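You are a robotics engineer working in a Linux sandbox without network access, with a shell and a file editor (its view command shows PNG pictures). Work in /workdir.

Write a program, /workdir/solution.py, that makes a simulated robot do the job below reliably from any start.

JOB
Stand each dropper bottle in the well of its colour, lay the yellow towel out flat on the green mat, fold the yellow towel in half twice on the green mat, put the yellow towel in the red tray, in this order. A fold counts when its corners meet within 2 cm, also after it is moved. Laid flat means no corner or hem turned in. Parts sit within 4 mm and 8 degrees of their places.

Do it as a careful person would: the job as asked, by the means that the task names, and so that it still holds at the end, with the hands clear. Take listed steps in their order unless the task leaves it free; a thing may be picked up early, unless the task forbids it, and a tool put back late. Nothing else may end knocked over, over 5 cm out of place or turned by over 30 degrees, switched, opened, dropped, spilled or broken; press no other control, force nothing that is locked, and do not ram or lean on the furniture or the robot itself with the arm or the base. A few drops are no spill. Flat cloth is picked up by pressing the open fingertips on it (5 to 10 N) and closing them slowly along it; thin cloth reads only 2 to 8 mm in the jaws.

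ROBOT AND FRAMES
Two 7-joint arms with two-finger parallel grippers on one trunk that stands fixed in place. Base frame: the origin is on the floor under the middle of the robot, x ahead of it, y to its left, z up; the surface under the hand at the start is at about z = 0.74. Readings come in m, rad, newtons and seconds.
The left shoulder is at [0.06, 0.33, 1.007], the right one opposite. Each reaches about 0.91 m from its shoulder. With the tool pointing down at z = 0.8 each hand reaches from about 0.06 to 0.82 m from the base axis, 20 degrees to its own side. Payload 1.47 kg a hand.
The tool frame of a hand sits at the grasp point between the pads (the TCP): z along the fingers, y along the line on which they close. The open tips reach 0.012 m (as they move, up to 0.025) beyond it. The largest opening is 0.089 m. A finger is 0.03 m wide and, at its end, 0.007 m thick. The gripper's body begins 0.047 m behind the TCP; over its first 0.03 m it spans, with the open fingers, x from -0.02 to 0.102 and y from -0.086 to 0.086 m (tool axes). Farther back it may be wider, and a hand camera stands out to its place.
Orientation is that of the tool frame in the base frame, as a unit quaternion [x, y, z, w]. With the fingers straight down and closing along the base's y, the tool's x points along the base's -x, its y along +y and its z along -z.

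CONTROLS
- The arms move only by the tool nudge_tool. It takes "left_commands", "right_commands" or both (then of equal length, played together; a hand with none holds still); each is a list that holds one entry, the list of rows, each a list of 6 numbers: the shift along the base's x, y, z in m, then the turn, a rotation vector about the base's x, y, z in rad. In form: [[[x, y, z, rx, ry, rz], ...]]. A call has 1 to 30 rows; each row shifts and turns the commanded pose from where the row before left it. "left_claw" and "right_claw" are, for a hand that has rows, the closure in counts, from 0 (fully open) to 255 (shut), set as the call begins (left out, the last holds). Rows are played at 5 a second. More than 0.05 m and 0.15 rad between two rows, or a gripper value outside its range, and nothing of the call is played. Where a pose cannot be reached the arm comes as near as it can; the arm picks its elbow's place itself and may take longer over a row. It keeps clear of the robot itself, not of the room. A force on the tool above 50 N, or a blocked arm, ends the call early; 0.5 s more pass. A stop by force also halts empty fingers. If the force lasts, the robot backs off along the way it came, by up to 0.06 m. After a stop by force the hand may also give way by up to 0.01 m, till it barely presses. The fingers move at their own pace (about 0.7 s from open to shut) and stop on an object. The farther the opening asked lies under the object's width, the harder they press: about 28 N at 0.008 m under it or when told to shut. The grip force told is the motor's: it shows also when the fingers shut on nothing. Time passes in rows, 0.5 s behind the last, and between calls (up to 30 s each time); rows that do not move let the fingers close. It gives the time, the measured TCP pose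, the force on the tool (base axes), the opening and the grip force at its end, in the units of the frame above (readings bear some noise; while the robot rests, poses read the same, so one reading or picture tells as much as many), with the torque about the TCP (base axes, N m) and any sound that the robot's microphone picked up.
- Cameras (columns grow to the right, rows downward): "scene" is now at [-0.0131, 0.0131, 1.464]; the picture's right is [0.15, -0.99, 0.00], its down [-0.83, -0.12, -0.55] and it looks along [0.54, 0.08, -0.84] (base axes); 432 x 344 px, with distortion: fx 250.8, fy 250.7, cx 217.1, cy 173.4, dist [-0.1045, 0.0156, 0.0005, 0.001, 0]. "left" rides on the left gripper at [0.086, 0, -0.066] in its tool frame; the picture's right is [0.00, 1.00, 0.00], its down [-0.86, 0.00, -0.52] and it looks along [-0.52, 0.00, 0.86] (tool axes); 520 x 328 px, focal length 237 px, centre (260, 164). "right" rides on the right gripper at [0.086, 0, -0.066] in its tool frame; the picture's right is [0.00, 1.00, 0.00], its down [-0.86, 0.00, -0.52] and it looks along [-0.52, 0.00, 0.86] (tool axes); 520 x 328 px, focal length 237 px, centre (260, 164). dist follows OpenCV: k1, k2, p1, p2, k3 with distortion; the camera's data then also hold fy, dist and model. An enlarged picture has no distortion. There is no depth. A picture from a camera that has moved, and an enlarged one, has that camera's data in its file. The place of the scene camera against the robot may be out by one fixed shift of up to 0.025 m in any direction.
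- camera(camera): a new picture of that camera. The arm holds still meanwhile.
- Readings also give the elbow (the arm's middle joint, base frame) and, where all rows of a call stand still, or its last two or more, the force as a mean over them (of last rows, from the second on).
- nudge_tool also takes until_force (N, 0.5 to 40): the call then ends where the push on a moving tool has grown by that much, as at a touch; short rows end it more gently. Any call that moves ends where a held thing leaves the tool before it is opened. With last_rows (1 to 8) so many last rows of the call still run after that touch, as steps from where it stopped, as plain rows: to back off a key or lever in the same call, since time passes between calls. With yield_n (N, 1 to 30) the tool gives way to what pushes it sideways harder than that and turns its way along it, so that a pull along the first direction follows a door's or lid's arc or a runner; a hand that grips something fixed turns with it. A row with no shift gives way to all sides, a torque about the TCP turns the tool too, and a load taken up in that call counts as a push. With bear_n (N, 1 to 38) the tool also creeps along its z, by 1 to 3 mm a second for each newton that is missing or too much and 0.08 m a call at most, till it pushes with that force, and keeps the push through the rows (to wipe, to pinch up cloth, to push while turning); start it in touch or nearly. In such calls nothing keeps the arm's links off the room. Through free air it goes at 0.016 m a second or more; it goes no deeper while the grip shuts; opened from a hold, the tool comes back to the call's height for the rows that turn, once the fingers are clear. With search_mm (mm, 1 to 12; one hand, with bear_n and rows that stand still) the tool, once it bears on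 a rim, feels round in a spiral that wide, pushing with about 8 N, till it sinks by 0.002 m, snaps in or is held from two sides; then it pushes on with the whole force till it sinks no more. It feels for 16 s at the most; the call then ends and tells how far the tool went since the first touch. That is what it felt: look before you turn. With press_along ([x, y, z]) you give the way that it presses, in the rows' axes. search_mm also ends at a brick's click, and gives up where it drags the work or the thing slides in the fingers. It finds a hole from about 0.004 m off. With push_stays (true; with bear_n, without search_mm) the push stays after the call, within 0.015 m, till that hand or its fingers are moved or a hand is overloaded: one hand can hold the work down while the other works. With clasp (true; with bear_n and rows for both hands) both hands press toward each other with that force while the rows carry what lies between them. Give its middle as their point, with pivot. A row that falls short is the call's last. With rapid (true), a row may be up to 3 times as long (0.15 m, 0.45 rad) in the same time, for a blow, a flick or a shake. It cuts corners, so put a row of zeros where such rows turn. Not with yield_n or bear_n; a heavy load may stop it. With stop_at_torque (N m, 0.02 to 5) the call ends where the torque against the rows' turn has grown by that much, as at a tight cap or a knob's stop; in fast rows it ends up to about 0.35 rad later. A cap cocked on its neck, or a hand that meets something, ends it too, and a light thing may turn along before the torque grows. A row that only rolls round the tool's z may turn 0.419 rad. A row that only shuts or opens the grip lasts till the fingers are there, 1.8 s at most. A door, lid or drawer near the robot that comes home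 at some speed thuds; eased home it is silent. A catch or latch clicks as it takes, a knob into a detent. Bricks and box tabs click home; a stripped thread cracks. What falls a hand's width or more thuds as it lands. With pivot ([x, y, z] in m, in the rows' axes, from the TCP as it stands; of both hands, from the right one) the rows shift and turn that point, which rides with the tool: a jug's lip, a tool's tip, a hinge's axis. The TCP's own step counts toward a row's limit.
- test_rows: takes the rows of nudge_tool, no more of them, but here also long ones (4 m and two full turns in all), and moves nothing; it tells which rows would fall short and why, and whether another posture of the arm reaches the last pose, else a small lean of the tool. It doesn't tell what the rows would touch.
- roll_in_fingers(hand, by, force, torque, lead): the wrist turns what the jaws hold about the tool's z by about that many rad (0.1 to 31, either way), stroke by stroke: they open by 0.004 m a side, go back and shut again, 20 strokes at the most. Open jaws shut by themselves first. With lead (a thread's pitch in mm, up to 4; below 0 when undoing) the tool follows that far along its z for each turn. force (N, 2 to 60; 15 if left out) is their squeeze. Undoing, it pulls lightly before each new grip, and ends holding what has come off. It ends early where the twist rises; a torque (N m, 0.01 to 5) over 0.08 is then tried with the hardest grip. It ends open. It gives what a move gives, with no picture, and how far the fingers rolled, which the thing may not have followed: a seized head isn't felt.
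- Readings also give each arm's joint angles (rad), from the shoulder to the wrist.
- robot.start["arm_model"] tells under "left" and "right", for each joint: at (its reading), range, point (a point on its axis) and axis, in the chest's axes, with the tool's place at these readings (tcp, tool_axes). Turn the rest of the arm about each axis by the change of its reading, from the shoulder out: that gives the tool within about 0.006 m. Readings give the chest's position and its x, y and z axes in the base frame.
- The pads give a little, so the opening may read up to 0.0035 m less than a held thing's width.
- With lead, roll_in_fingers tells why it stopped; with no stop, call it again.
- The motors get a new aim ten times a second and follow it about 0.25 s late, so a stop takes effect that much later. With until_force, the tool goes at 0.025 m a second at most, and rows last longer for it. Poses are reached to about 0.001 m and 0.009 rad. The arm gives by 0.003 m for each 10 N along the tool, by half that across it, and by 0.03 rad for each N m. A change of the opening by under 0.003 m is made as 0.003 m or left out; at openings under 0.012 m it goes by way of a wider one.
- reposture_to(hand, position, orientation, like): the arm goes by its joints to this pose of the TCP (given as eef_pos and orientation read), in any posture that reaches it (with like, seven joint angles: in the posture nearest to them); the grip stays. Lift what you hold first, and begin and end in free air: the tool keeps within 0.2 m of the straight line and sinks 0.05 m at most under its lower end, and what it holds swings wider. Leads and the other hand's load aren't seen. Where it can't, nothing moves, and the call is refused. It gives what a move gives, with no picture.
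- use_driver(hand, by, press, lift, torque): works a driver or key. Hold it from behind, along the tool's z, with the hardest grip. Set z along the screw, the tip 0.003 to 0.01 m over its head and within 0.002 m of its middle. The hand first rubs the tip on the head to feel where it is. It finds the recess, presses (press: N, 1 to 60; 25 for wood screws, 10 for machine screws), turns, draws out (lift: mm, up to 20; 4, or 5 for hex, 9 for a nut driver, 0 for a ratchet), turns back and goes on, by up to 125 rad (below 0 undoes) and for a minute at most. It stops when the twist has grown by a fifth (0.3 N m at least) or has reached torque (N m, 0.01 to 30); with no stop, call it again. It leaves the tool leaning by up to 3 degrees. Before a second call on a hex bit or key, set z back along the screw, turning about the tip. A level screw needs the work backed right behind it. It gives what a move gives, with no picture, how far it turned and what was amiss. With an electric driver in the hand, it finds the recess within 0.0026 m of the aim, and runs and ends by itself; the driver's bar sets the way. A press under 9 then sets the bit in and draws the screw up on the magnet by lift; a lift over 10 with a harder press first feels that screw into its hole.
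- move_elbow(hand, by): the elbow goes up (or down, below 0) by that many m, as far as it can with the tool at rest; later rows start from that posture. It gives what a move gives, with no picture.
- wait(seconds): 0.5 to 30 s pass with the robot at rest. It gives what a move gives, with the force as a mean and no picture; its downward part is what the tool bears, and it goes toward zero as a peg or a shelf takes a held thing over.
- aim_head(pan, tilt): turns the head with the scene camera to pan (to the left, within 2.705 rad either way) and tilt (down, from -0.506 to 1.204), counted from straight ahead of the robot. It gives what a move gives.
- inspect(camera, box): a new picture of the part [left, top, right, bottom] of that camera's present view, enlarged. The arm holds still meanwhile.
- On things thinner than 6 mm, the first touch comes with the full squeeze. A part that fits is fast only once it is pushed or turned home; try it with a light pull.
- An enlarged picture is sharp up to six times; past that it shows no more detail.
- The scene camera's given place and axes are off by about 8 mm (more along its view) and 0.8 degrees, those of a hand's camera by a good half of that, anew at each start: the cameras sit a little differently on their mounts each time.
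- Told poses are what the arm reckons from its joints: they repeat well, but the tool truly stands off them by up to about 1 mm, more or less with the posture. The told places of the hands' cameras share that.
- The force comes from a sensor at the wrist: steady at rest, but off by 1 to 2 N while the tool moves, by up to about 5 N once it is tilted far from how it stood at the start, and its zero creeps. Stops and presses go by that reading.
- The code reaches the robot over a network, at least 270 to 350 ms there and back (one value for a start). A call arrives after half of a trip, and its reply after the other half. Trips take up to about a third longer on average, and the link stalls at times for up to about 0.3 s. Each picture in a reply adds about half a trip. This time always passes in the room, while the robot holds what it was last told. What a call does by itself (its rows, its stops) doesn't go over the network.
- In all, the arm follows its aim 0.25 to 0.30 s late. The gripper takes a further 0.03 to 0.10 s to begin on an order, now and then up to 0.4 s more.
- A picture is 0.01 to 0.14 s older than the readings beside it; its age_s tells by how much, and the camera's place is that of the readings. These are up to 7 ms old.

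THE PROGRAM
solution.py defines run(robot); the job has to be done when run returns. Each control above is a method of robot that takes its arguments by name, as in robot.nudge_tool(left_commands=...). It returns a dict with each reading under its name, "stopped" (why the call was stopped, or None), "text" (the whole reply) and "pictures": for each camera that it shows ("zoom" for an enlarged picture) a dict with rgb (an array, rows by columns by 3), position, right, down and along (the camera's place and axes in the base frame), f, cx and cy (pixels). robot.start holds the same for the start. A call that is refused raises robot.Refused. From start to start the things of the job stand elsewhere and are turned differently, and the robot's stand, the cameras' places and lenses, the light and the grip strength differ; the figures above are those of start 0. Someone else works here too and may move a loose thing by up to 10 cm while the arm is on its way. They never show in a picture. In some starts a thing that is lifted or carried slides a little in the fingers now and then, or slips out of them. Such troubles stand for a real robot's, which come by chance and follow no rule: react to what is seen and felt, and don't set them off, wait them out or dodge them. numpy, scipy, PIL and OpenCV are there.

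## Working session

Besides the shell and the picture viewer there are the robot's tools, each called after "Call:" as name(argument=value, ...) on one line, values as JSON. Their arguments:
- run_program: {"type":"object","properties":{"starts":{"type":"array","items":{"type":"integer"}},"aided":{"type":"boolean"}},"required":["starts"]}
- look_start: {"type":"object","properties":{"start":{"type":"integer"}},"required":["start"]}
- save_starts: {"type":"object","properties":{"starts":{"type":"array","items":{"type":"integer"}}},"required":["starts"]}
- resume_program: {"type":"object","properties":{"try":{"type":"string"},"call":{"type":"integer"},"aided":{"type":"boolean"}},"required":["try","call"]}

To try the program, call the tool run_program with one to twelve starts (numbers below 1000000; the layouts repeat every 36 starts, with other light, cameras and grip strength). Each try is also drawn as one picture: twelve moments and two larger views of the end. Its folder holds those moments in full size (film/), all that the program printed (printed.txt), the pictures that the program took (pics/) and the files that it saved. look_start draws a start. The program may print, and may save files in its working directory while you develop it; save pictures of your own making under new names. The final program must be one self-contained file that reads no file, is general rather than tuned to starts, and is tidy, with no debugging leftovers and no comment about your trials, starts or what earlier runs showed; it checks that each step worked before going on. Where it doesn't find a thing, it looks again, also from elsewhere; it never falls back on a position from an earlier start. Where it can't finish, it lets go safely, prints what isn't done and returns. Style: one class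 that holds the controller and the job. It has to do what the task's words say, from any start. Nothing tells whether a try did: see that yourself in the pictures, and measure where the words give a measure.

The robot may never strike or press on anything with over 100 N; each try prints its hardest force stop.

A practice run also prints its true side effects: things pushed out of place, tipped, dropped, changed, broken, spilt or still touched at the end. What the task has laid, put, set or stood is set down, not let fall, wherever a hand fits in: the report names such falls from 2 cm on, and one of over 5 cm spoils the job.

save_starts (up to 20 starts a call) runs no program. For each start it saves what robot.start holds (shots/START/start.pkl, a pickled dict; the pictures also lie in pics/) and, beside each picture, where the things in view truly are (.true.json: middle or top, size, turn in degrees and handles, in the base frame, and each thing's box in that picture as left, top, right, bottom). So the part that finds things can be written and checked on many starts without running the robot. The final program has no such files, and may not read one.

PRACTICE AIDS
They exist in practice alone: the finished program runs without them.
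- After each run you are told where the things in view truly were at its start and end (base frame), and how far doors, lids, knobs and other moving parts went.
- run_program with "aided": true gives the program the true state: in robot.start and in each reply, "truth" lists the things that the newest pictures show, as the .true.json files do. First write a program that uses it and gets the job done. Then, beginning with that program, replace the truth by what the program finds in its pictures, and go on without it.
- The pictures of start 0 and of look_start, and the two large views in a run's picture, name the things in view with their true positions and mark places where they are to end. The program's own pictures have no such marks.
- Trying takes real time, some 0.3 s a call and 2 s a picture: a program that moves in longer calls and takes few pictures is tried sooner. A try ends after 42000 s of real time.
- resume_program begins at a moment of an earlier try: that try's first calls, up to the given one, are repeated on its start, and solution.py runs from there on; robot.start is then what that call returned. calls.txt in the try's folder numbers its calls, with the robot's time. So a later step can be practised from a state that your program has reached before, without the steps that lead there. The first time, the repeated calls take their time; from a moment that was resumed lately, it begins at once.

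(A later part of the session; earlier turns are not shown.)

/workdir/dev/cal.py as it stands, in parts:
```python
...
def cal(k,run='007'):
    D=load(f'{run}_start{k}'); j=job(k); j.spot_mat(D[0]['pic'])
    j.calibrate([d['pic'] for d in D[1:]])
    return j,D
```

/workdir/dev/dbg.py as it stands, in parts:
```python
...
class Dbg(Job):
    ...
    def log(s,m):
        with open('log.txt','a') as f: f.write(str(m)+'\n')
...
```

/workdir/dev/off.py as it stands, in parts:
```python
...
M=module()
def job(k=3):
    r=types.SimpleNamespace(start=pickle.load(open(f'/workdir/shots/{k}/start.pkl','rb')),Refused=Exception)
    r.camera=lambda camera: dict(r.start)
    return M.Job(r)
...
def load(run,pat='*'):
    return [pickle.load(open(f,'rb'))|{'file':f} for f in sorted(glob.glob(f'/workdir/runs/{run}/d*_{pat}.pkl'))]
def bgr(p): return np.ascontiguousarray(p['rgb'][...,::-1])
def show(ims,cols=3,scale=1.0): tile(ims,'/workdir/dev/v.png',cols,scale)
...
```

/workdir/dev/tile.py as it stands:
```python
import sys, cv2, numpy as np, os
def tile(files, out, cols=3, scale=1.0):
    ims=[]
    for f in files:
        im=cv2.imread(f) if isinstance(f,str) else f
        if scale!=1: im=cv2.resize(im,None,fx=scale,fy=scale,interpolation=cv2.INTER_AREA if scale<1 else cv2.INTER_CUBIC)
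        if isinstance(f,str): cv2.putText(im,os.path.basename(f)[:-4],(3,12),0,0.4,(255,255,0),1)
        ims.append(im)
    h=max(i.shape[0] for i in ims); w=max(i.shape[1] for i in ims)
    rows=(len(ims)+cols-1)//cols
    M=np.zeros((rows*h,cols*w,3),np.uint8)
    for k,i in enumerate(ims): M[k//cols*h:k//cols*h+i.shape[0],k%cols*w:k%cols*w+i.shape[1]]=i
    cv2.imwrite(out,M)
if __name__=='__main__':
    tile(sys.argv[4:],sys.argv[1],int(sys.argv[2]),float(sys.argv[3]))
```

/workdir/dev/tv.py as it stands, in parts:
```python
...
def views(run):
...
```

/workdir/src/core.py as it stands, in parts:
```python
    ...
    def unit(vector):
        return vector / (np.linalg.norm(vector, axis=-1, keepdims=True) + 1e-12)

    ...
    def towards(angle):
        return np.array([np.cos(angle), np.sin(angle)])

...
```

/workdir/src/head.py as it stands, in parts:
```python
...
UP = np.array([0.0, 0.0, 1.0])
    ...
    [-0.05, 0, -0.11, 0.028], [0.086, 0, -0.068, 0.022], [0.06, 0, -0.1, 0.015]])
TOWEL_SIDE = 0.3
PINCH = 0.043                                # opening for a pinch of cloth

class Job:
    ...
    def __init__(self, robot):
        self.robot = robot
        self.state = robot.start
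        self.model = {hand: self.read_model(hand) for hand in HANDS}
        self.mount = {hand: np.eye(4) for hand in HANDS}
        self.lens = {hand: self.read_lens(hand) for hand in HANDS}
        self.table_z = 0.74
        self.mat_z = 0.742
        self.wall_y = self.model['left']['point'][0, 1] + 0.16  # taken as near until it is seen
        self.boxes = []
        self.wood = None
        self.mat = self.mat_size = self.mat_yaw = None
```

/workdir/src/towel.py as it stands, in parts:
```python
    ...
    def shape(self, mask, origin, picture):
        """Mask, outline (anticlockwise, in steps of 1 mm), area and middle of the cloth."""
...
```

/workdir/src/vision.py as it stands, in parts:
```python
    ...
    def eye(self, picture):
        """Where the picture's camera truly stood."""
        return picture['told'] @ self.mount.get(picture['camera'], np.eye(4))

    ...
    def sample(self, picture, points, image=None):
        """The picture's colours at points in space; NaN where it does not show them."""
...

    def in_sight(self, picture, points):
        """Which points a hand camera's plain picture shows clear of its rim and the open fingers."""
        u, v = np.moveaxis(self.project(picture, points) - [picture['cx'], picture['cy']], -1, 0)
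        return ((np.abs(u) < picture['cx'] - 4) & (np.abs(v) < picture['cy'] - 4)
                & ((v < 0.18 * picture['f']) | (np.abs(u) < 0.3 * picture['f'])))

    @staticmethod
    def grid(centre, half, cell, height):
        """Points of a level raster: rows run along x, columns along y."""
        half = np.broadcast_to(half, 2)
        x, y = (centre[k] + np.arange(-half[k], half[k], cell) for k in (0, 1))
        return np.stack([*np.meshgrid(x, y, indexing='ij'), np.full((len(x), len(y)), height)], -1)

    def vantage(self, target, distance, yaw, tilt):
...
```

View /workdir/dev/v.png

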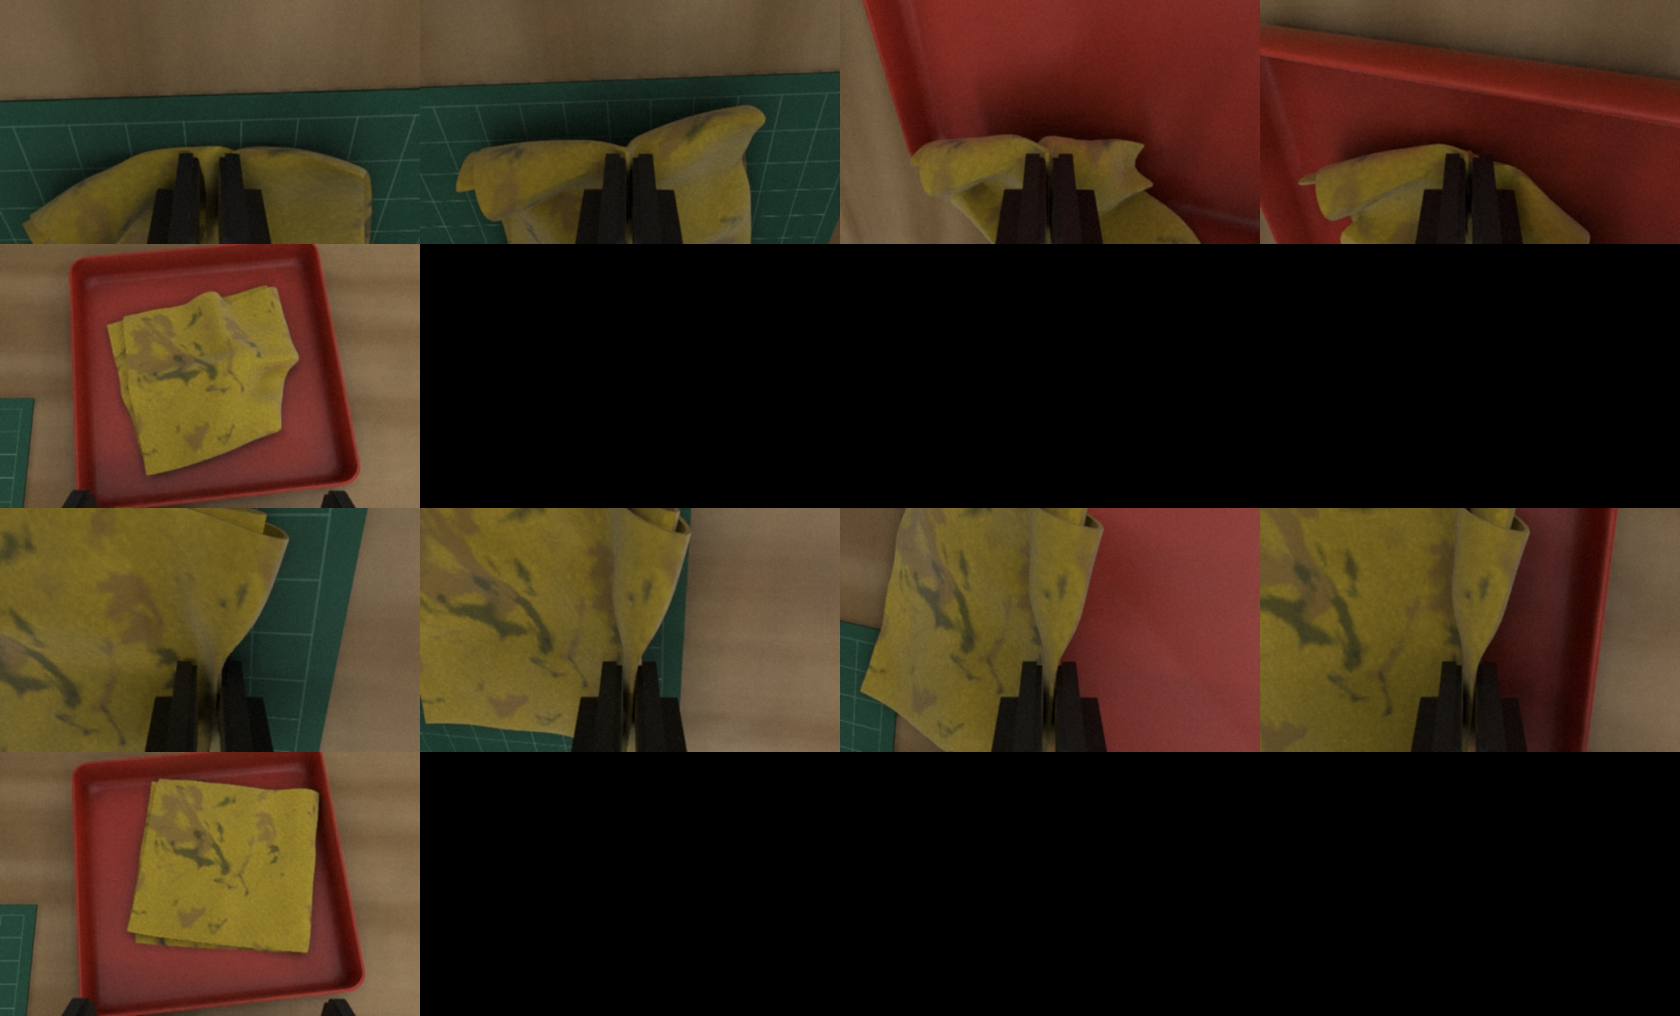

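```bash
cd /workdir
cd dev; cat tv.py; python3 - <<'E'
from tv import *
ims=[]
for k in (3,5,11,18): 
    V=views(f'008_start{k}'); print(k,len(V)); ims+=(V+[V[0]*0]*6)[:6]
tile(ims,'v.png',6,0.72)
E
```

```text
"towel views of runs: python3 tv.py run k k k"
from off import *
def views(run):
    D=load(run); out=[]; j=job(int(run.split('start')[1])%36)
    for i,d in enumerate(D):
        if 'towel' not in d: continue
        j.mat,j.mat_size,j.mat_yaw,j.mat_z,j.wall_y=d['geo']; j.mount=d['mount']; t=d['towel']; T=d['truth'].get('yellow towel',{})
        marks=D[i+1].get('marks',[]) if i+1<len(D) else []
        c=j.mat if np.abs(t['middle']-j.mat).max()<0.08 else t['middle']
        out.append(draw(j,t,T.get('own_corners'),c,0.21,marks,f"{run[4:]} #{len(out)} n{d['n']} {T.get('lies_open')} A{t['area']:.3f}"))
    return out
if __name__=='__main__':
    R=[views(f'{sys.argv[1]}_start{k}') for k in sys.argv[2:]]; n=max(map(len,R))
    if len(R)==1: show(R[0],min(n,4),0.9)
    else: show([im for r in R for im in r+[r[0]*0]*(n-len(r))],n,min(1,1800/420/n))
3 6
5 6
11 6
18 6
```

View /workdir/dev/v.png

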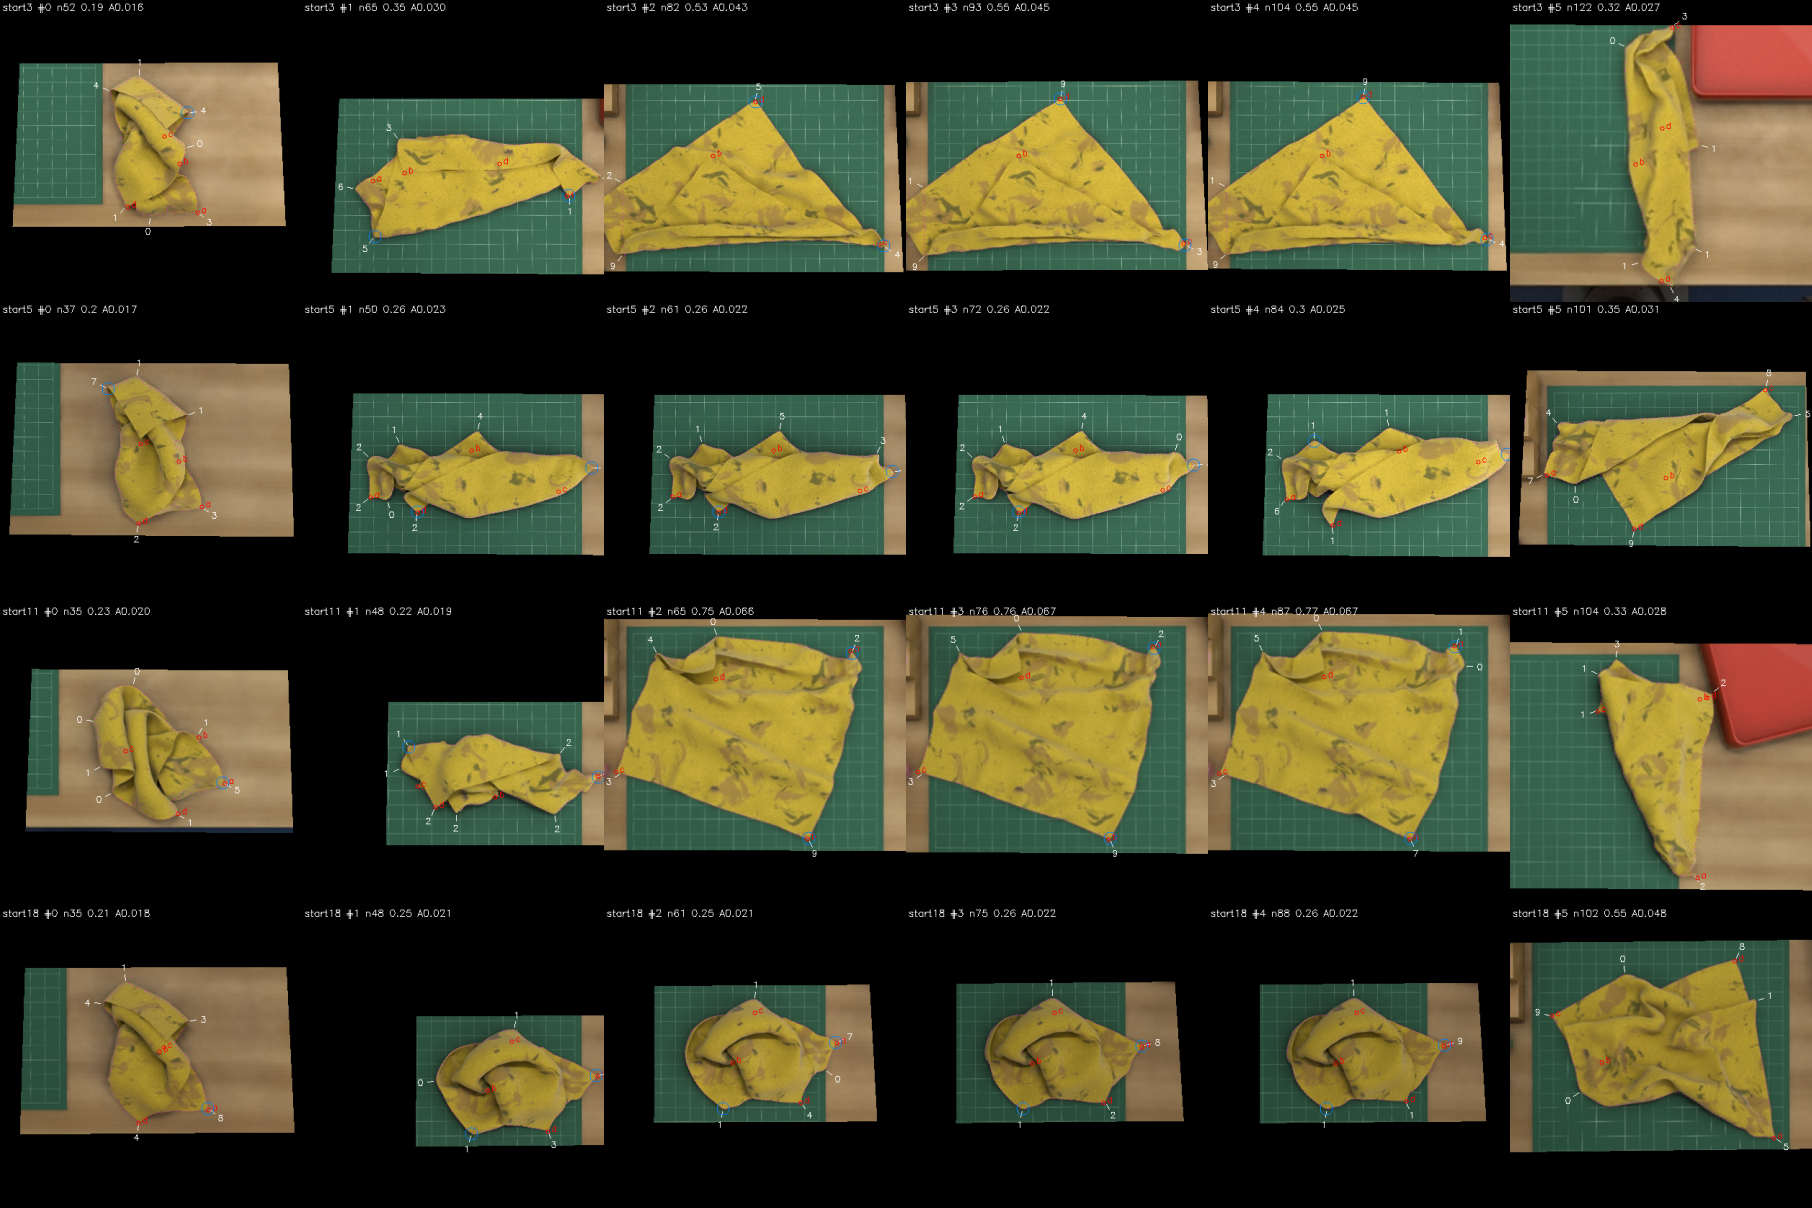

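```bash
cd /workdir/dev; cat cal.py; python3 - <<'E'
from off import *
D=load('007_start5')
for d in D: print(d['file'][-28:],[ (k, v['rgb'].shape, round(v['f']), v['camera'], np.round(v['position'],2)) for k,v in d.items() if isinstance(v,dict) and 'rgb' in v])
T=D[-1]['truth']
for k,v in T.items():
    if 'red' in k or 'stand' in k or 'white' in k: print(v)
E
```

```text
from off import *
np.set_printoptions(precision=4,suppress=True,linewidth=170)
def cal(k,run='007'):
    D=load(f'{run}_start{k}'); j=job(k); j.spot_mat(D[0]['pic'])
    j.calibrate([d['pic'] for d in D[1:]])
    return j,D
ns/007_start5/d001_scene.pkl [('pic', (344, 432, 3), 227, 'scene', array([-0.02,  0.  ,  1.46]))]
07_start5/d002_mat_right.pkl [('pic', (328, 520, 3), 237, 'right', array([0.41, 0.02, 1.16]))]
07_start5/d003_mat_right.pkl [('pic', (328, 520, 3), 237, 'right', array([0.41, 0.03, 1.1 ]))]
07_start5/d004_mat_right.pkl [('pic', (328, 520, 3), 237, 'right', array([0.41, 0.02, 1.1 ]))]
07_start5/d005_mat_right.pkl [('pic', (328, 520, 3), 237, 'right', array([0.56, 0.03, 1.  ]))]
07_start5/d006_mat_right.pkl [('pic', (328, 520, 3), 237, 'right', array([ 0.47, -0.05,  0.97]))]
uns/007_start5/d007_tray.pkl [('pic', (328, 520, 3), 237, 'right', array([ 0.58, -0.32,  1.1 ]))]
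ns/007_start5/d008_towel.pkl [('pic', (328, 520, 3), 237, 'right', array([ 0.32, -0.28,  1.12]))]
007_start5/d009_mat_left.pkl [('pic', (328, 520, 3), 237, 'left', array([0.41, 0.02, 1.16]))]
007_start5/d010_mat_left.pkl [('pic', (328, 520, 3), 237, 'left', array([0.41, 0.03, 1.1 ]))]
007_start5/d011_mat_left.pkl [('pic', (328, 520, 3), 237, 'left', array([0.41, 0.03, 1.1 ]))]
007_start5/d012_mat_left.pkl [('pic', (328, 520, 3), 237, 'left', array([0.56, 0.02, 1.  ]))]
007_start5/d013_mat_left.pkl [('pic', (328, 520, 3), 237, 'left', array([0.46, 0.1 , 0.98]))]
ns/007_start5/d014_stand.pkl [('pic', (328, 520, 3), 237, 'left', array([0.53, 0.3 , 1.02])), ('zoom', (328, 520, 3), 436, 'left', array([0.53, 0.3 , 1.02]))]
ns/007_start5/d015_stand.pkl [('pic', (328, 520, 3), 237, 'left', array([0.46, 0.23, 0.96])), ('zoom', (328, 520, 3), 299, 'left', array([0.46, 0.23, 0.96]))]
ns/007_start5/d016_stand.pkl [('pic', (328, 520, 3), 237, 'left', array([0.59, 0.26, 0.98])), ('zoom', (328, 520, 3), 268, 'left', array([0.59, 0.26, 0.98]))]
/007_start5/d017_bottles.pkl [('pic', (328, 520, 3), 237, 'left', array([0.37, 0.33, 1.18]))]
/007_start5/d018_bottles.pkl [('pic', (328, 520, 3), 237, 'left', array([0.33, 0.18, 1.07]))]
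/007_start5/d019_bottles.pkl [('pic', (328, 520, 3), 237, 'left', array([0.48, 0.33, 1.09]))]
s/007_start5/d020_bottle.pkl [('pic', (328, 520, 3), 237, 'left', array([0.18, 0.14, 0.95])), ('zoom', (328, 520, 3), 1233, 'left', array([0.18, 0.14, 0.95]))]
{'name': 'red dropper bottle', 'centre': [0.216, 0.239, 0.778], 'size': [0.025, 0.025, 0.077], 'yaw': -6.0, 'tilt': 0, 'foot_top_z': [0.74, 0.817]}
{'name': 'white dropper bottle', 'centre': [0.285, 0.289, 0.778], 'size': [0.025, 0.025, 0.077], 'yaw': -49.0, 'tilt': 0, 'foot_top_z': [0.74, 0.817]}
{'name': 'red tray', 'top': [0.58, -0.315, 0.744], 'size': [0.216, 0.216, 0.028], 'yaw': -95.0, 'centre': [0.58, -0.315, 0.754], 'tilt': 0, 'foot_top_z': [0.74, 0.768]}
{'name': 'bottle stand', 'centre': [0.53, 0.3, 0.767], 'size': [0.17, 0.138, 0.054], 'yaw': -90.0, 'tilt': 0, 'foot_top_z': [0.74, 0.794]}
```

```bash
cd /workdir/dev; python3 - <<'E'
from off import *
ims=[]
for k in (5,18,23):
    D=load(f'007_start{k}')
    S=[d for d in D if 'stand' in d['file']]; B=[d for d in D if 'bottles' in d['file']]; b=[d for d in D if d['file'].endswith('bottle.pkl')]
    ims+=[bgr(S[0]['zoom']),bgr(B[0]['pic']),bgr(B[1]['pic']),bgr(b[0]['pic'])]
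show(ims,4,0.9)
E
```

```text
(no output)
```

View /workdir/dev/v.png

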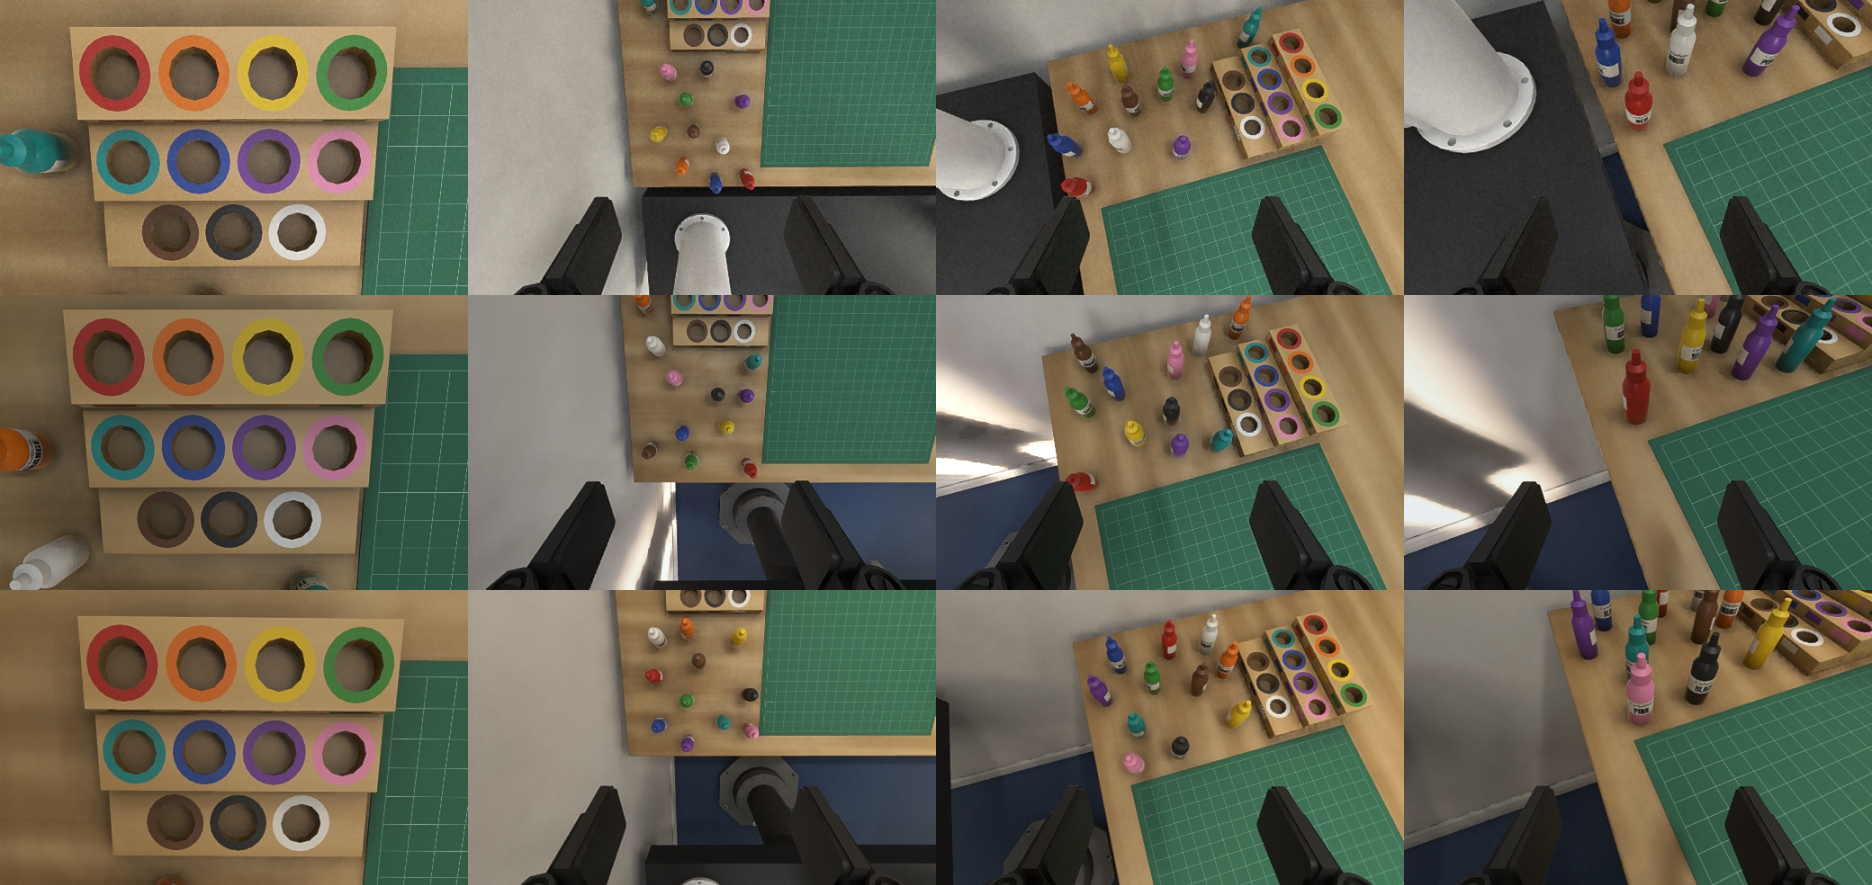

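```bash
cd /workdir; python3 - <<'E'
s=open('src/head.py').read()
s=s.replace('''TOWEL_SIDE = 0.3
''','''# The middles of the wells' rings, from the middle of the stand's foot, lowest row first.
WELLS = np.array([(x, y, z) for x, z, count in ((-0.046, 0.0238, 3), (0.0, 0.0397, 4), (0.046, 0.0556, 4))
                  for y in 0.042 * (np.arange(count) - (count - 1) / 2)])
RING_RADIUS = 0.0189
WELL_DEPTH = 0.02
# Points of a bottle's outline: height, radius, and angle round its axis from the side that is seen.
BOTTLE_OUTLINE = np.array(
    [(0.0, 0.0125, angle) for angle in np.linspace(-1.1, 1.1, 7)]
    + [(height, radius, side * np.pi / 2) for side in (-1, 1) for height, radius in (
        (0.004, 0.0125), (0.01, 0.0125), (0.016, 0.0125), (0.037, 0.0125), (0.041, 0.0125),
        (0.045, 0.0125), (0.057, 0.0086), (0.062, 0.0086), (0.074, 0.003))])
BOTTLE_HEIGHT = 0.077
CAP_FOOT = 0.054                             # height on a bottle at which the finger tips grip its cap
TOWEL_SIDE = 0.3
''')
s=s.replace('''        self.mat = self.mat_size = self.mat_yaw = None
''','''        self.mat = self.mat_size = self.mat_yaw = None
        self.stand = self.stand_yaw = self.well_tones = None
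        self.tray = self.tray_yaw = None
''')
open('src/head.py','w').write(s)
s=open('src/vision.py').read()
s=s.replace('''    def in_sight(''','''    @staticmethod
    def tones(picture):
        """The picture in colours to which light and shade matter little."""
        logs = np.log(picture['rgb'].astype(np.float32) + 8)
        return logs - 0.65 * logs.mean(-1, keepdims=True)

    def in_sight(''')
open('src/vision.py','w').write(s)
E
cat > src/bottles.py <<'E'

    # ------------------------------------------- seeing the stand and bottles

    def wells(self, stand=None, yaw=None):
        """The middles of the rings round the wells."""
        stand, yaw = (self.stand, self.stand_yaw) if stand is None else (stand, yaw)
        return Rotation.from_rotvec(yaw * UP).apply(WELLS) + stand

    def ring_map(self, picture, points):
        """How well a plain ring is centred on each point of a level raster of 1 mm."""
        tones = self.sample(picture, points, self.tones(picture))
        radii = np.hypot(*np.mgrid[-22:23, -22:23])

        def mean(image, inner, outer):
            band = np.float32((radii >= inner) & (radii <= outer))
            return cv2.filter2D(np.nan_to_num(image), -1, band / band.sum())

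        ring = mean(tones, 14.5, 18)
        blotchy = np.sqrt(np.maximum((mean(tones ** 2, 14.5, 18) - ring ** 2).sum(-1), 0))
        contrast = np.minimum(*(np.linalg.norm(ring - mean(tones, *band), axis=-1) for band in ((9, 12), (20, 22))))
        return np.maximum(contrast - blotchy, 0) / (contrast + 0.05)

    def spot_stand(self, pictures):
        """Finds the stand roughly, by its pattern of rings."""
        centre = self.mat + [0.1, 0.25]
        maps = {height: sum(self.ring_map(picture, self.grid(centre, 0.3, 0.001, self.table_z + height))
                            for picture in pictures) for height in set(WELLS[:, 2])}
        maps = {height: cv2.dilate(rings, np.ones((3, 3)))[::2, ::2] for height, rings in maps.items()}
        best = 0.0
        for yaw in np.radians(np.arange(-180, 180, 2)):
            total = sum(np.roll(maps[height], -np.round(np.array([x, y]) / 0.002).astype(int), (0, 1))
                        for (x, y, _), height in zip(self.wells(np.zeros(3), yaw), WELLS[:, 2]))
            if total.max() > best:
                best, cell = total.max(), np.array(np.unravel_index(total.argmax(), total.shape))
                found = np.array([*(centre - 0.3 + 0.002 * cell), self.table_z]), yaw
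        if best < 1.5:
            return False
        self.stand, self.stand_yaw = found
        return True

    def ring_fit(self, picture, tones, centres, gap):
        """For sets of ring middles, the contrast across the rings' outer edges."""
        radial = np.c_[self.towards(np.arange(32) * np.pi / 16).T, np.zeros(32)]
        inner, outer = (self.sample(picture, centres[..., None, :] + (RING_RADIUS + by) * radial, tones)
                        for by in (-gap, gap))
        return np.nan_to_num(np.sqrt(np.linalg.norm(inner - outer, axis=-1))).mean((-1, -2))

    def find_stand(self, pictures):
        """Finds the stand exactly, and reads the colours of its wells the first time."""
        if not self.spot_stand(pictures):
            return False
        tones = [self.tones(picture) for picture in pictures]

        def misfit(values, gap):
            centres = self.wells(values[:3], 10 * values[3])
            return -sum(self.ring_fit(*pair, centres, gap) for pair in zip(pictures, tones))

        values = np.r_[self.stand, self.stand_yaw / 10]
        for gap in (0.002, 0.0007):
            simplex = values + np.r_[np.zeros((1, 4)), gap * np.eye(4)]
            values = minimize(misfit, values, (gap,), 'Nelder-Mead', options=dict(initial_simplex=simplex, xatol=2e-5)).x
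        self.stand, self.stand_yaw = values[:3], 10 * values[3]
        if self.well_tones is None:
            bands = self.wells()[:, None] + 0.0163 * np.c_[self.towards(np.arange(32) * np.pi / 16).T, np.zeros(32)]
            self.well_tones = np.nanmedian([self.sample(picture, bands, image)
                                            for picture, image in zip(pictures, tones)], (0, 2))
        return True

    def bottle_fit(self, picture, feet, axes, gap):
        """For bottles with these feet and axes: how well their outlines show, and their colours."""
        axes = np.broadcast_to(axes, feet.shape)
        sight = self.eye(picture)[:3, 3] - feet
        front = self.unit(sight - (sight * axes).sum(1, keepdims=True) * axes)[:, None]
        heights, radii, angles = BOTTLE_OUTLINE.T[..., None]
        radial = np.cos(angles) * front + np.sin(angles) * np.cross(axes[:, None], front)
        outline = feet[:, None] + heights * axes[:, None] + radii * radial
        outward = gap * (radial - 0.7 * (heights == 0) * axes[:, None])
        tones = self.tones(picture)
        inner, outer = (self.sample(picture, outline + side * outward, tones) for side in (-1, 1))
        core = self.sample(picture, feet[:, None] + np.array([[0.04], [0.046], [0.055]]) * axes[:, None]
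                           + np.array([[0.0125], [0.011], [0.0086]]) * front, tones)
        colours = np.median(core, 1)
        away = [np.sqrt(np.minimum(np.linalg.norm(side - colours[:, None], axis=-1), 0.5)) for side in (inner, outer)]
        return np.nan_to_num(away[1] - away[0]).mean(1), colours

    def spot_bottles(self, pictures, centre, half):
        """Feet, fits and colours of whatever looks like a standing bottle within a box."""
        points = self.grid(centre, half, 0.003, self.table_z)
        fits = np.zeros(points.shape[:2])
        for picture in pictures:
            for row in range(0, len(points), 50):
                feet = points[row:row + 50]
                fits[row:row + 50] += self.bottle_fit(picture, feet.reshape(-1, 3), UP, 0.003)[0].reshape(feet.shape[:2])
        fits[self.at_stand(points, 0.008) | (points[..., 1] > self.wall_y - 0.015)] = 0
        peaks = (fits == ndimage.maximum_filter(fits, 15)) & (fits > 0.1)
        found = []
        for foot in points[peaks][np.argsort(-fits[peaks])[:20]]:
            feet = self.grid(foot, 0.004, 0.0005, self.table_z).reshape(-1, 3)
            fit, colours = map(np.array, zip(*(self.bottle_fit(picture, feet, UP, 0.002) for picture in pictures)))
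            best = fit.sum(0).argmax()
            clearest = np.argsort(-fit[:, best])[:2]
            found.append((feet[best], fit[clearest, best].mean(), np.nan_to_num(colours[clearest, best].mean(0))))
        return found

    def at_stand(self, points, margin):
        axes = np.array([self.towards(self.stand_yaw), self.towards(self.stand_yaw + np.pi / 2)])
        return (np.abs((points[..., :2] - self.stand[:2]) @ axes.T) < np.array([0.069, 0.085]) + margin).all(-1)
E
cd dev; cat > tb.py <<'E'
from cal import *
import time
for k in (5,18,23):
    j,D=cal(k); T=D[-1]['truth']; j.wall_y=j.mat[1]+.475
    S=[d['pic'] for d in D if 'stand' in d['file']]; B=[d['pic'] for d in D if 'bottles' in d['file']]
    t=time.time(); ok=j.find_stand(S[:2]); print(k,ok,j.stand,j.stand_yaw,T['bottle stand']['centre'],round(time.time()-t,1))
    t=time.time(); F=j.spot_bottles(S[:1]+B[:2],j.mat+[0.05,0.28],[0.3,0.2]); print(round(time.time()-t,1))
    N={n.split()[0]:np.array(v['centre']) for n,v in T.items() if 'dropper' in n}
    names='white black brown pink purple blue teal green yellow orange red'.split()
    for f,fit,c in F:
        n=min(N,key=lambda n:np.linalg.norm(N[n][:2]-f[:2])); d=np.linalg.norm(j.well_tones-c,axis=1); o=np.argsort(d)
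        print(f'  {n:7s} err {(f[:2]-N[n][:2])*1000} fit {fit:.2f} -> {names[o[0]]} {d[o[0]]:.2f} {names[o[1]]} {d[o[1]]:.2f}')
E
python3 tb.py
```

```text
5 True [0.5303 0.3002 0.7395] -0.0008086687620813382 [0.53, 0.3, 0.767] 1.8
1.0
  purple  err [-0.1585  0.4304] fit 0.19 -> purple 0.24 black 0.45
  green   err [-0.6585  1.4304] fit 0.20 -> green 0.17 black 0.52
  white   err [-1.6585  1.4304] fit 0.21 -> white 0.18 pink 0.28
  black   err [ 2.3415 -0.0696] fit 0.20 -> black 0.32 brown 0.44
  pink    err [ 0.3415 -0.5696] fit 0.20 -> pink 0.25 brown 0.40
  purple  err [-51.1585 -62.5696] fit 0.17 -> green 0.32 teal 0.36
  brown   err [-0.1585 -0.0696] fit 0.21 -> brown 0.30 red 0.52
  yellow  err [-2.6585  3.9304] fit 0.13 -> yellow 0.37 orange 0.50
  red     err [ 68.8415 -48.0696] fit 0.15 -> green 0.33 teal 0.38
  purple  err [ 87.8415 -63.5696] fit 0.15 -> green 0.31 teal 0.35
  blue    err [-3.6585  1.4304] fit 0.15 -> blue 0.20 teal 0.52
  purple  err [  5.8415 -61.0696] fit 0.11 -> green 0.32 teal 0.36
  purple  err [ 51.8415 -63.5696] fit 0.14 -> green 0.33 teal 0.35
  red     err [  2.8415 -94.0696] fit 0.14 -> pink 0.37 brown 0.40
  teal    err [-25.6585   3.9304] fit 0.12 -> brown 0.22 black 0.46
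  black   err [  88.8415 -129.5696] fit 0.13 -> green 0.31 teal 0.39
  green   err [-15.6585  34.4304] fit 0.13 -> brown 0.16 black 0.46
  red     err [ 42.8415 -48.0696] fit 0.15 -> green 0.34 teal 0.38
  purple  err [123.8415 -63.5696] fit 0.12 -> green 0.33 teal 0.38
  teal    err [32.8415  0.4304] fit 0.12 -> brown 0.25 pink 0.47
18 True [0.8309 0.2991 0.739 ] -0.000599107005997142 [0.83, 0.3, 0.767] 1.7
1.0
  white   err [ 0.3969 -1.5904] fit 0.25 -> white 0.08 pink 0.28
  pink    err [ 0.8969 -0.0904] fit 0.23 -> pink 0.11 white 0.41
  purple  err [ 1.3969 -0.5904] fit 0.18 -> purple 0.23 black 0.44
  black   err [-0.1031 -0.5904] fit 0.23 -> black 0.23 brown 0.33
  blue    err [-0.1031  0.4096] fit 0.16 -> blue 0.11 teal 0.52
  purple  err [-46.6031 -60.5904] fit 0.17 -> green 0.30 teal 0.37
  teal    err [ -8.1031 -53.0904] fit 0.14 -> green 0.31 teal 0.35
  teal    err [  5.8969 -27.5904] fit 0.16 -> pink 0.35 white 0.36
  teal    err [ 85.8969 -53.5904] fit 0.13 -> green 0.29 teal 0.39
  teal    err [-0.1031 -1.5904] fit 0.13 -> teal 0.27 blue 0.49
  green   err [-73.6031 -47.5904] fit 0.17 -> white 0.32 purple 0.38
  yellow  err [-0.1031 -2.0904] fit 0.13 -> yellow 0.32 orange 0.46
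  teal    err [ 27.3969 -52.5904] fit 0.14 -> green 0.30 teal 0.36
  green   err [-71.6031  47.9096] fit 0.15 -> white 0.04 pink 0.30
  red     err [ 11.8969 -22.0904] fit 0.14 -> brown 0.35 pink 0.40
  brown   err [ 1.8969 -2.0904] fit 0.19 -> brown 0.18 red 0.49
  red     err [ -11.1031 -114.0904] fit 0.13 -> pink 0.37 white 0.39
  red     err [ 27.8969 -48.5904] fit 0.16 -> green 0.31 teal 0.39
  green   err [ 1.3969 -1.0904] fit 0.13 -> green 0.25 black 0.54
  red     err [1.3969 0.4096] fit 0.13 -> red 0.32 orange 0.55
23 True [0.7798 0.2988 0.7389] 0.002034495990610629 [0.78, 0.3, 0.767] 1.5
0.9
  brown   err [ 1.0027 -1.8386] fit 0.22 -> brown 0.26 red 0.50
  green   err [ 0.0027 -1.3386] fit 0.21 -> green 0.25 black 0.54
  black   err [  9.5027 -45.8386] fit 0.19 -> green 0.33 teal 0.37
  black   err [ 0.0027 -1.3386] fit 0.18 -> black 0.39 brown 0.43
  red     err [1.0027 2.6614] fit 0.18 -> red 0.29 orange 0.58
  white   err [-1.4973 -2.3386] fit 0.16 -> white 0.22 pink 0.28
  pink    err [-1.4973  2.1614] fit 0.18 -> pink 0.28 brown 0.39
  purple  err [0.0027 0.1614] fit 0.18 -> purple 0.24 black 0.53
  red     err [34.0027 22.1614] fit 0.15 -> brown 0.17 black 0.22
  yellow  err [ 21.5027 -69.8386] fit 0.16 -> green 0.32 teal 0.37
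  orange  err [-8.9973 22.1614] fit 0.11 -> brown 0.14 black 0.41
  yellow  err [-20.9973 -70.3386] fit 0.15 -> green 0.33 teal 0.36
  teal    err [-2.4973 -3.3386] fit 0.15 -> teal 0.21 blue 0.52
  blue    err [0.0027 0.1614] fit 0.13 -> blue 0.20 teal 0.54
  pink    err [ -3.4973 -41.3386] fit 0.14 -> green 0.37 teal 0.39
  black   err [-25.4973 -10.3386] fit 0.12 -> brown 0.19 black 0.20
  orange  err [ 0.5027 -3.3386] fit 0.13 -> orange 0.35 yellow 0.51
  yellow  err [ -4.9973 -27.8386] fit 0.09 -> brown 0.34 pink 0.43
  red     err [-26.4973 -15.3386] fit 0.10 -> brown 0.17 black 0.43
  blue    err [24.0027  7.1614] fit 0.09 -> brown 0.19 black 0.41
```

```bash
cd /workdir; python3 - <<'E'
s=open('src/head.py').read()
a=s.index('# Points of a bottle'); b=s.index('BOTTLE_HEIGHT')
s=s[:a]+'''# A bottle's outline (foot, both flanks, top): height, radius, and angle round its axis from the seen side.
BOTTLE_OUTLINE = np.array([
    [(0.0, 0.0125, angle) for angle in np.linspace(-1.1, 1.1, 6)],
    *([(height, 0.0125, side) for height in (0.002, 0.007, 0.012, 0.038, 0.042, 0.046)] for side in (-1.57, 1.57)),
    [(height, radius, side * angle) for side in (-1, 1)
     for height, radius, angle in ((0.046, 0.0125, 2.0), (0.063, 0.0086, 1.7), (0.064, 0.0086, 2.3))]])
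'''+s[b:]
open('src/head.py','w').write(s)
s=open('src/bottles.py').read()
s=s.replace("BOTTLE_OUTLINE.T[..., None]","BOTTLE_OUTLINE.reshape(-1, 3).T[..., None]")
s=s.replace('''        away = [np.sqrt(np.minimum(np.linalg.norm(side - colours[:, None], axis=-1), 0.5)) for side in (inner, outer)]
        return np.nan_to_num(away[1] - away[0]).mean(1), colours
''','''        within, without = (np.linalg.norm(side - colours[:, None], axis=-1) for side in (inner, outer))
        parts = np.nan_to_num((without - within) / (without + within + 0.15)).reshape(len(feet), 4, -1).mean(2)
        return (parts.mean(1) + parts.min(1)) / 2, colours
''')
open('src/bottles.py','w').write(s)
E
cd dev; sed -i 's/for f,fit,c in F:/for f,fit,c in F[:14]:/' tb.py; python3 tb.py
```

```text
5 True [0.5303 0.3002 0.7395] -0.0008086687620813382 [0.53, 0.3, 0.767] 1.7
1.0
  yellow  err [-0.6585  1.9304] fit 0.23 -> yellow 0.47 orange 0.56
  purple  err [-0.6585 -0.0696] fit 0.29 -> purple 0.26 black 0.46
  green   err [-1.1585  1.4304] fit 0.25 -> green 0.18 black 0.52
  brown   err [-0.1585 -0.0696] fit 0.25 -> brown 0.30 red 0.52
  black   err [ 1.8415 -0.0696] fit 0.27 -> black 0.33 brown 0.45
  white   err [-1.6585  0.4304] fit 0.28 -> white 0.18 pink 0.27
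  pink    err [-0.1585 -0.0696] fit 0.28 -> pink 0.24 brown 0.40
  blue    err [-4.1585  1.4304] fit 0.25 -> blue 0.19 teal 0.52
  orange  err [0.3415 0.9304] fit 0.22 -> orange 0.39 yellow 0.54
  red     err [-0.6585  0.4304] fit 0.22 -> red 0.35 orange 0.61
  purple  err [-42.1585 -60.5696] fit 0.17 -> green 0.32 teal 0.35
  black   err [  96.8415 -129.5696] fit 0.13 -> green 0.31 teal 0.39
  teal    err [-1.1585  1.4304] fit 0.16 -> teal 0.19 blue 0.56
  purple  err [ 86.3415 -64.0696] fit 0.16 -> green 0.32 teal 0.37
18 True [0.8309 0.2991 0.739 ] -0.000599107005997142 [0.83, 0.3, 0.767] 1.6
0.9
  blue    err [-0.1031  0.4096] fit 0.29 -> blue 0.11 teal 0.52
  pink    err [0.3969 0.4096] fit 0.30 -> pink 0.25 brown 0.42
  white   err [0.8969 0.4096] fit 0.33 -> white 0.14 pink 0.27
  purple  err [ 0.8969 -0.5904] fit 0.26 -> purple 0.23 black 0.43
  black   err [-0.1031 -0.5904] fit 0.32 -> black 0.32 brown 0.42
  yellow  err [ 0.3969 -0.5904] fit 0.21 -> yellow 0.45 orange 0.53
  teal    err [ 0.8969 -1.0904] fit 0.18 -> teal 0.18 blue 0.49
  purple  err [-52.6031 -61.0904] fit 0.23 -> green 0.31 teal 0.38
  red     err [ 0.3969 -0.0904] fit 0.23 -> red 0.33 orange 0.55
  orange  err [ 1.3969 -1.5904] fit 0.24 -> orange 0.22 yellow 0.41
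  green   err [-0.1031  0.4096] fit 0.18 -> green 0.29 black 0.58
  teal    err [  1.3969 -26.0904] fit 0.20 -> pink 0.37 white 0.39
  teal    err [ 87.3969 -52.0904] fit 0.17 -> green 0.31 teal 0.37
  white   err [28.8969 -6.5904] fit 0.13 -> brown 0.21 black 0.47
23 True [0.7798 0.2988 0.7389] 0.002034495990610629 [0.78, 0.3, 0.767] 1.7
1.1
  brown   err [ 0.5027 -1.8386] fit 0.32 -> brown 0.29 black 0.53
  green   err [ 0.0027 -0.8386] fit 0.30 -> green 0.25 black 0.54
  black   err [ 1.0027 -0.8386] fit 0.27 -> black 0.41 brown 0.44
  yellow  err [-0.9973 -0.8386] fit 0.19 -> yellow 0.58 orange 0.66
  orange  err [-1.4973 -2.3386] fit 0.19 -> orange 0.44 yellow 0.60
  teal    err [-1.9973 -2.3386] fit 0.23 -> teal 0.19 blue 0.52
  blue    err [ 0.0027 -0.8386] fit 0.23 -> blue 0.22 teal 0.55
  purple  err [ 0.0027 -0.3386] fit 0.24 -> purple 0.24 black 0.53
  pink    err [ 0.5027 -1.8386] fit 0.22 -> pink 0.24 purple 0.40
  red     err [-0.4973  2.6614] fit 0.20 -> red 0.31 orange 0.59
  black   err [ 10.5027 -44.8386] fit 0.18 -> green 0.34 teal 0.36
  white   err [ 0.0027 -0.3386] fit 0.22 -> white 0.26 pink 0.30
  black   err [-26.9973  -9.8386] fit 0.13 -> black 0.19 brown 0.19
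  yellow  err [ -1.4973 -26.8386] fit 0.14 -> brown 0.34 pink 0.43
```

```bash
cd /workdir/dev; cat > t.py <<'E'
from cal import *
np.set_printoptions(precision=2)
ims=[]
for k in (5,18,23):
    j,D=cal(k); T=D[-1]['truth']; j.wall_y=j.mat[1]+.475
    S=[d['pic'] for d in D if 'stand' in d['file']]; B=[d['pic'] for d in D if 'bottles' in d['file']]
    j.tones=lambda p:p['rgb'].astype(np.float32)
    j2=job(k); j2.__dict__.update({a:b for a,b in j.__dict__.items() if a!='tones'}); j2.find_stand(S[:2]); 
    bands=j2.wells()[:,None]+0.0163*np.c_[j.towards(np.arange(32)*np.pi/16).T,np.zeros(32)]
    R=np.median(j.sample(S[0],bands),1)
    names='white black brown pink purple blue teal green yellow orange red'.split()
    for n,r in zip(names,R):
        f=np.array([[*T[n+' dropper bottle']['centre'][:2],j.table_z]])
        print(k,f'{n:7s}',r.round(),[j.bottle_fit(p,f,M.UP,0.002)[1][0].round() for p in B[:2]],np.array([j2.bottle_fit(p,f,M.UP,g)[0][0] for p in B[:2] for g in (.002,.004)])) if k!=18 else 0
    for p in (D[-1]['pic'],D[-1]['zoom']):
        f=np.array([*T['red dropper bottle']['centre'][:2],j.table_z]) if k!=23 else np.array([*T['pink dropper bottle']['centre'][:2],j.table_z])
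        feet=j.grid(f,0.004,0.00025,j.table_z).reshape(-1,3); 
        for g in (0.0007,0.0015):
            fit,c=j2.bottle_fit(p,feet,M.UP,g); print('   close',g,fit.max().round(2),(feet[fit.argmax()]-f)[:2]*1000)
    ims.append(bgr(D[-1]['zoom']))
show(ims,3,1)
E
python3 t.py
```

```text
5 white   [228. 225. 219.] [array([155., 151., 138.], dtype=float32), array([185., 178., 164.], dtype=float32)] [0.15 0.28 0.38 0.43]
5 black   [60. 59. 57.] [array([54., 49., 44.], dtype=float32), array([43., 38., 34.], dtype=float32)] [0.17 0.4  0.16 0.2 ]
5 brown   [97. 69. 54.] [array([77., 53., 35.], dtype=float32), array([69., 48., 29.], dtype=float32)] [0.12 0.17 0.24 0.23]
5 pink    [225. 148. 177.] [array([169., 107., 121.], dtype=float32), array([164.,  96., 118.], dtype=float32)] [0.34 0.37 0.12 0.13]
5 purple  [122.  83. 153.] [array([66., 37., 71.], dtype=float32), array([ 98.,  61., 122.], dtype=float32)] [0.28 0.42 0.28 0.35]
5 blue    [ 66.  84. 149.] [array([44., 55., 97.], dtype=float32), array([ 41.,  57., 106.], dtype=float32)] [0.16 0.29 0.22 0.32]
5 teal    [ 54. 135. 131.] [array([nan, nan, nan], dtype=float32), array([ 37., 104.,  96.], dtype=float32)] [0.   0.   0.13 0.18]
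5 green   [ 82. 144.  78.] [array([ 86., 114.,  66.], dtype=float32), array([ 72., 111.,  65.], dtype=float32)] [-0.01  0.08  0.1   0.13]
5 yellow  [218. 186.  63.] [array([172., 140.,  25.], dtype=float32), array([164., 131.,  24.], dtype=float32)] [0.15 0.32 0.21 0.43]
5 orange  [213. 118.  57.] [array([158.,  77.,  22.], dtype=float32), array([169.,  85.,  28.], dtype=float32)] [0.17 0.27 0.25 0.33]
5 red     [170.  62.  55.] [array([113.,  34.,  23.], dtype=float32), array([119.,  35.,  26.], dtype=float32)] [0.2  0.31 0.23 0.23]
   close 0.0007 0.16 [ 0.25 -1.  ]
   close 0.0015 0.25 [1.5 1.5]
   close 0.0007 0.13 [0.5 0. ]
   close 0.0015 0.16 [-0.25 -1.  ]
   close 0.0007 0.16 [2.5 0. ]
   close 0.0015 0.29 [ 2.   -0.75]
   close 0.0007 0.12 [ 1.5  -0.25]
   close 0.0015 0.17 [2.5  1.25]
23 white   [226. 218. 202.] [array([149., 138., 122.], dtype=float32), array([162., 151., 136.], dtype=float32)] [0.3  0.12 0.11 0.14]
23 black   [61. 56. 52.] [array([40., 33., 17.], dtype=float32), array([38., 37., 32.], dtype=float32)] [0.24 0.35 0.22 0.28]
23 brown   [93. 65. 47.] [array([65., 42., 25.], dtype=float32), array([75., 46., 25.], dtype=float32)] [0.23 0.34 0.27 0.43]
23 pink    [230. 147. 169.] [array([123.,  71.,  78.], dtype=float32), array([171., 106., 118.], dtype=float32)] [0.03 0.18 0.35 0.48]
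23 purple  [123.  80. 143.] [array([81., 46., 91.], dtype=float32), array([82., 44., 95.], dtype=float32)] [0.19 0.29 0.29 0.43]
23 blue    [ 65.  81. 138.] [array([ 46.,  55., 102.], dtype=float32), array([34., 50., 97.], dtype=float32)] [0.23 0.36 0.22 0.37]
23 teal    [ 53. 129. 120.] [array([42., 79., 65.], dtype=float32), array([31., 87., 80.], dtype=float32)] [0.17 0.33 0.2  0.33]
23 green   [ 86. 147.  75.] [array([ 64., 106.,  45.], dtype=float32), array([50., 94., 37.], dtype=float32)] [0.37 0.52 0.2  0.27]
23 yellow  [225. 186.  60.] [array([113.,  85.,  17.], dtype=float32), array([149., 116.,  16.], dtype=float32)] [0.12 0.19 0.18 0.32]
23 orange  [216. 116.  54.] [array([128.,  63.,  18.], dtype=float32), array([150.,  71.,  19.], dtype=float32)] [0.09 0.16 0.15 0.29]
23 red     [170.  59.  51.] [array([138.,  39.,  27.], dtype=float32), array([127.,  32.,  21.], dtype=float32)] [0.18 0.34 0.27 0.39]
   close 0.0007 0.12 [1.5 2. ]
   close 0.0015 0.18 [0.5  1.25]
   close 0.0007 0.13 [ 0.  -1.5]
   close 0.0015 0.14 [-0.75 -2.75]
```

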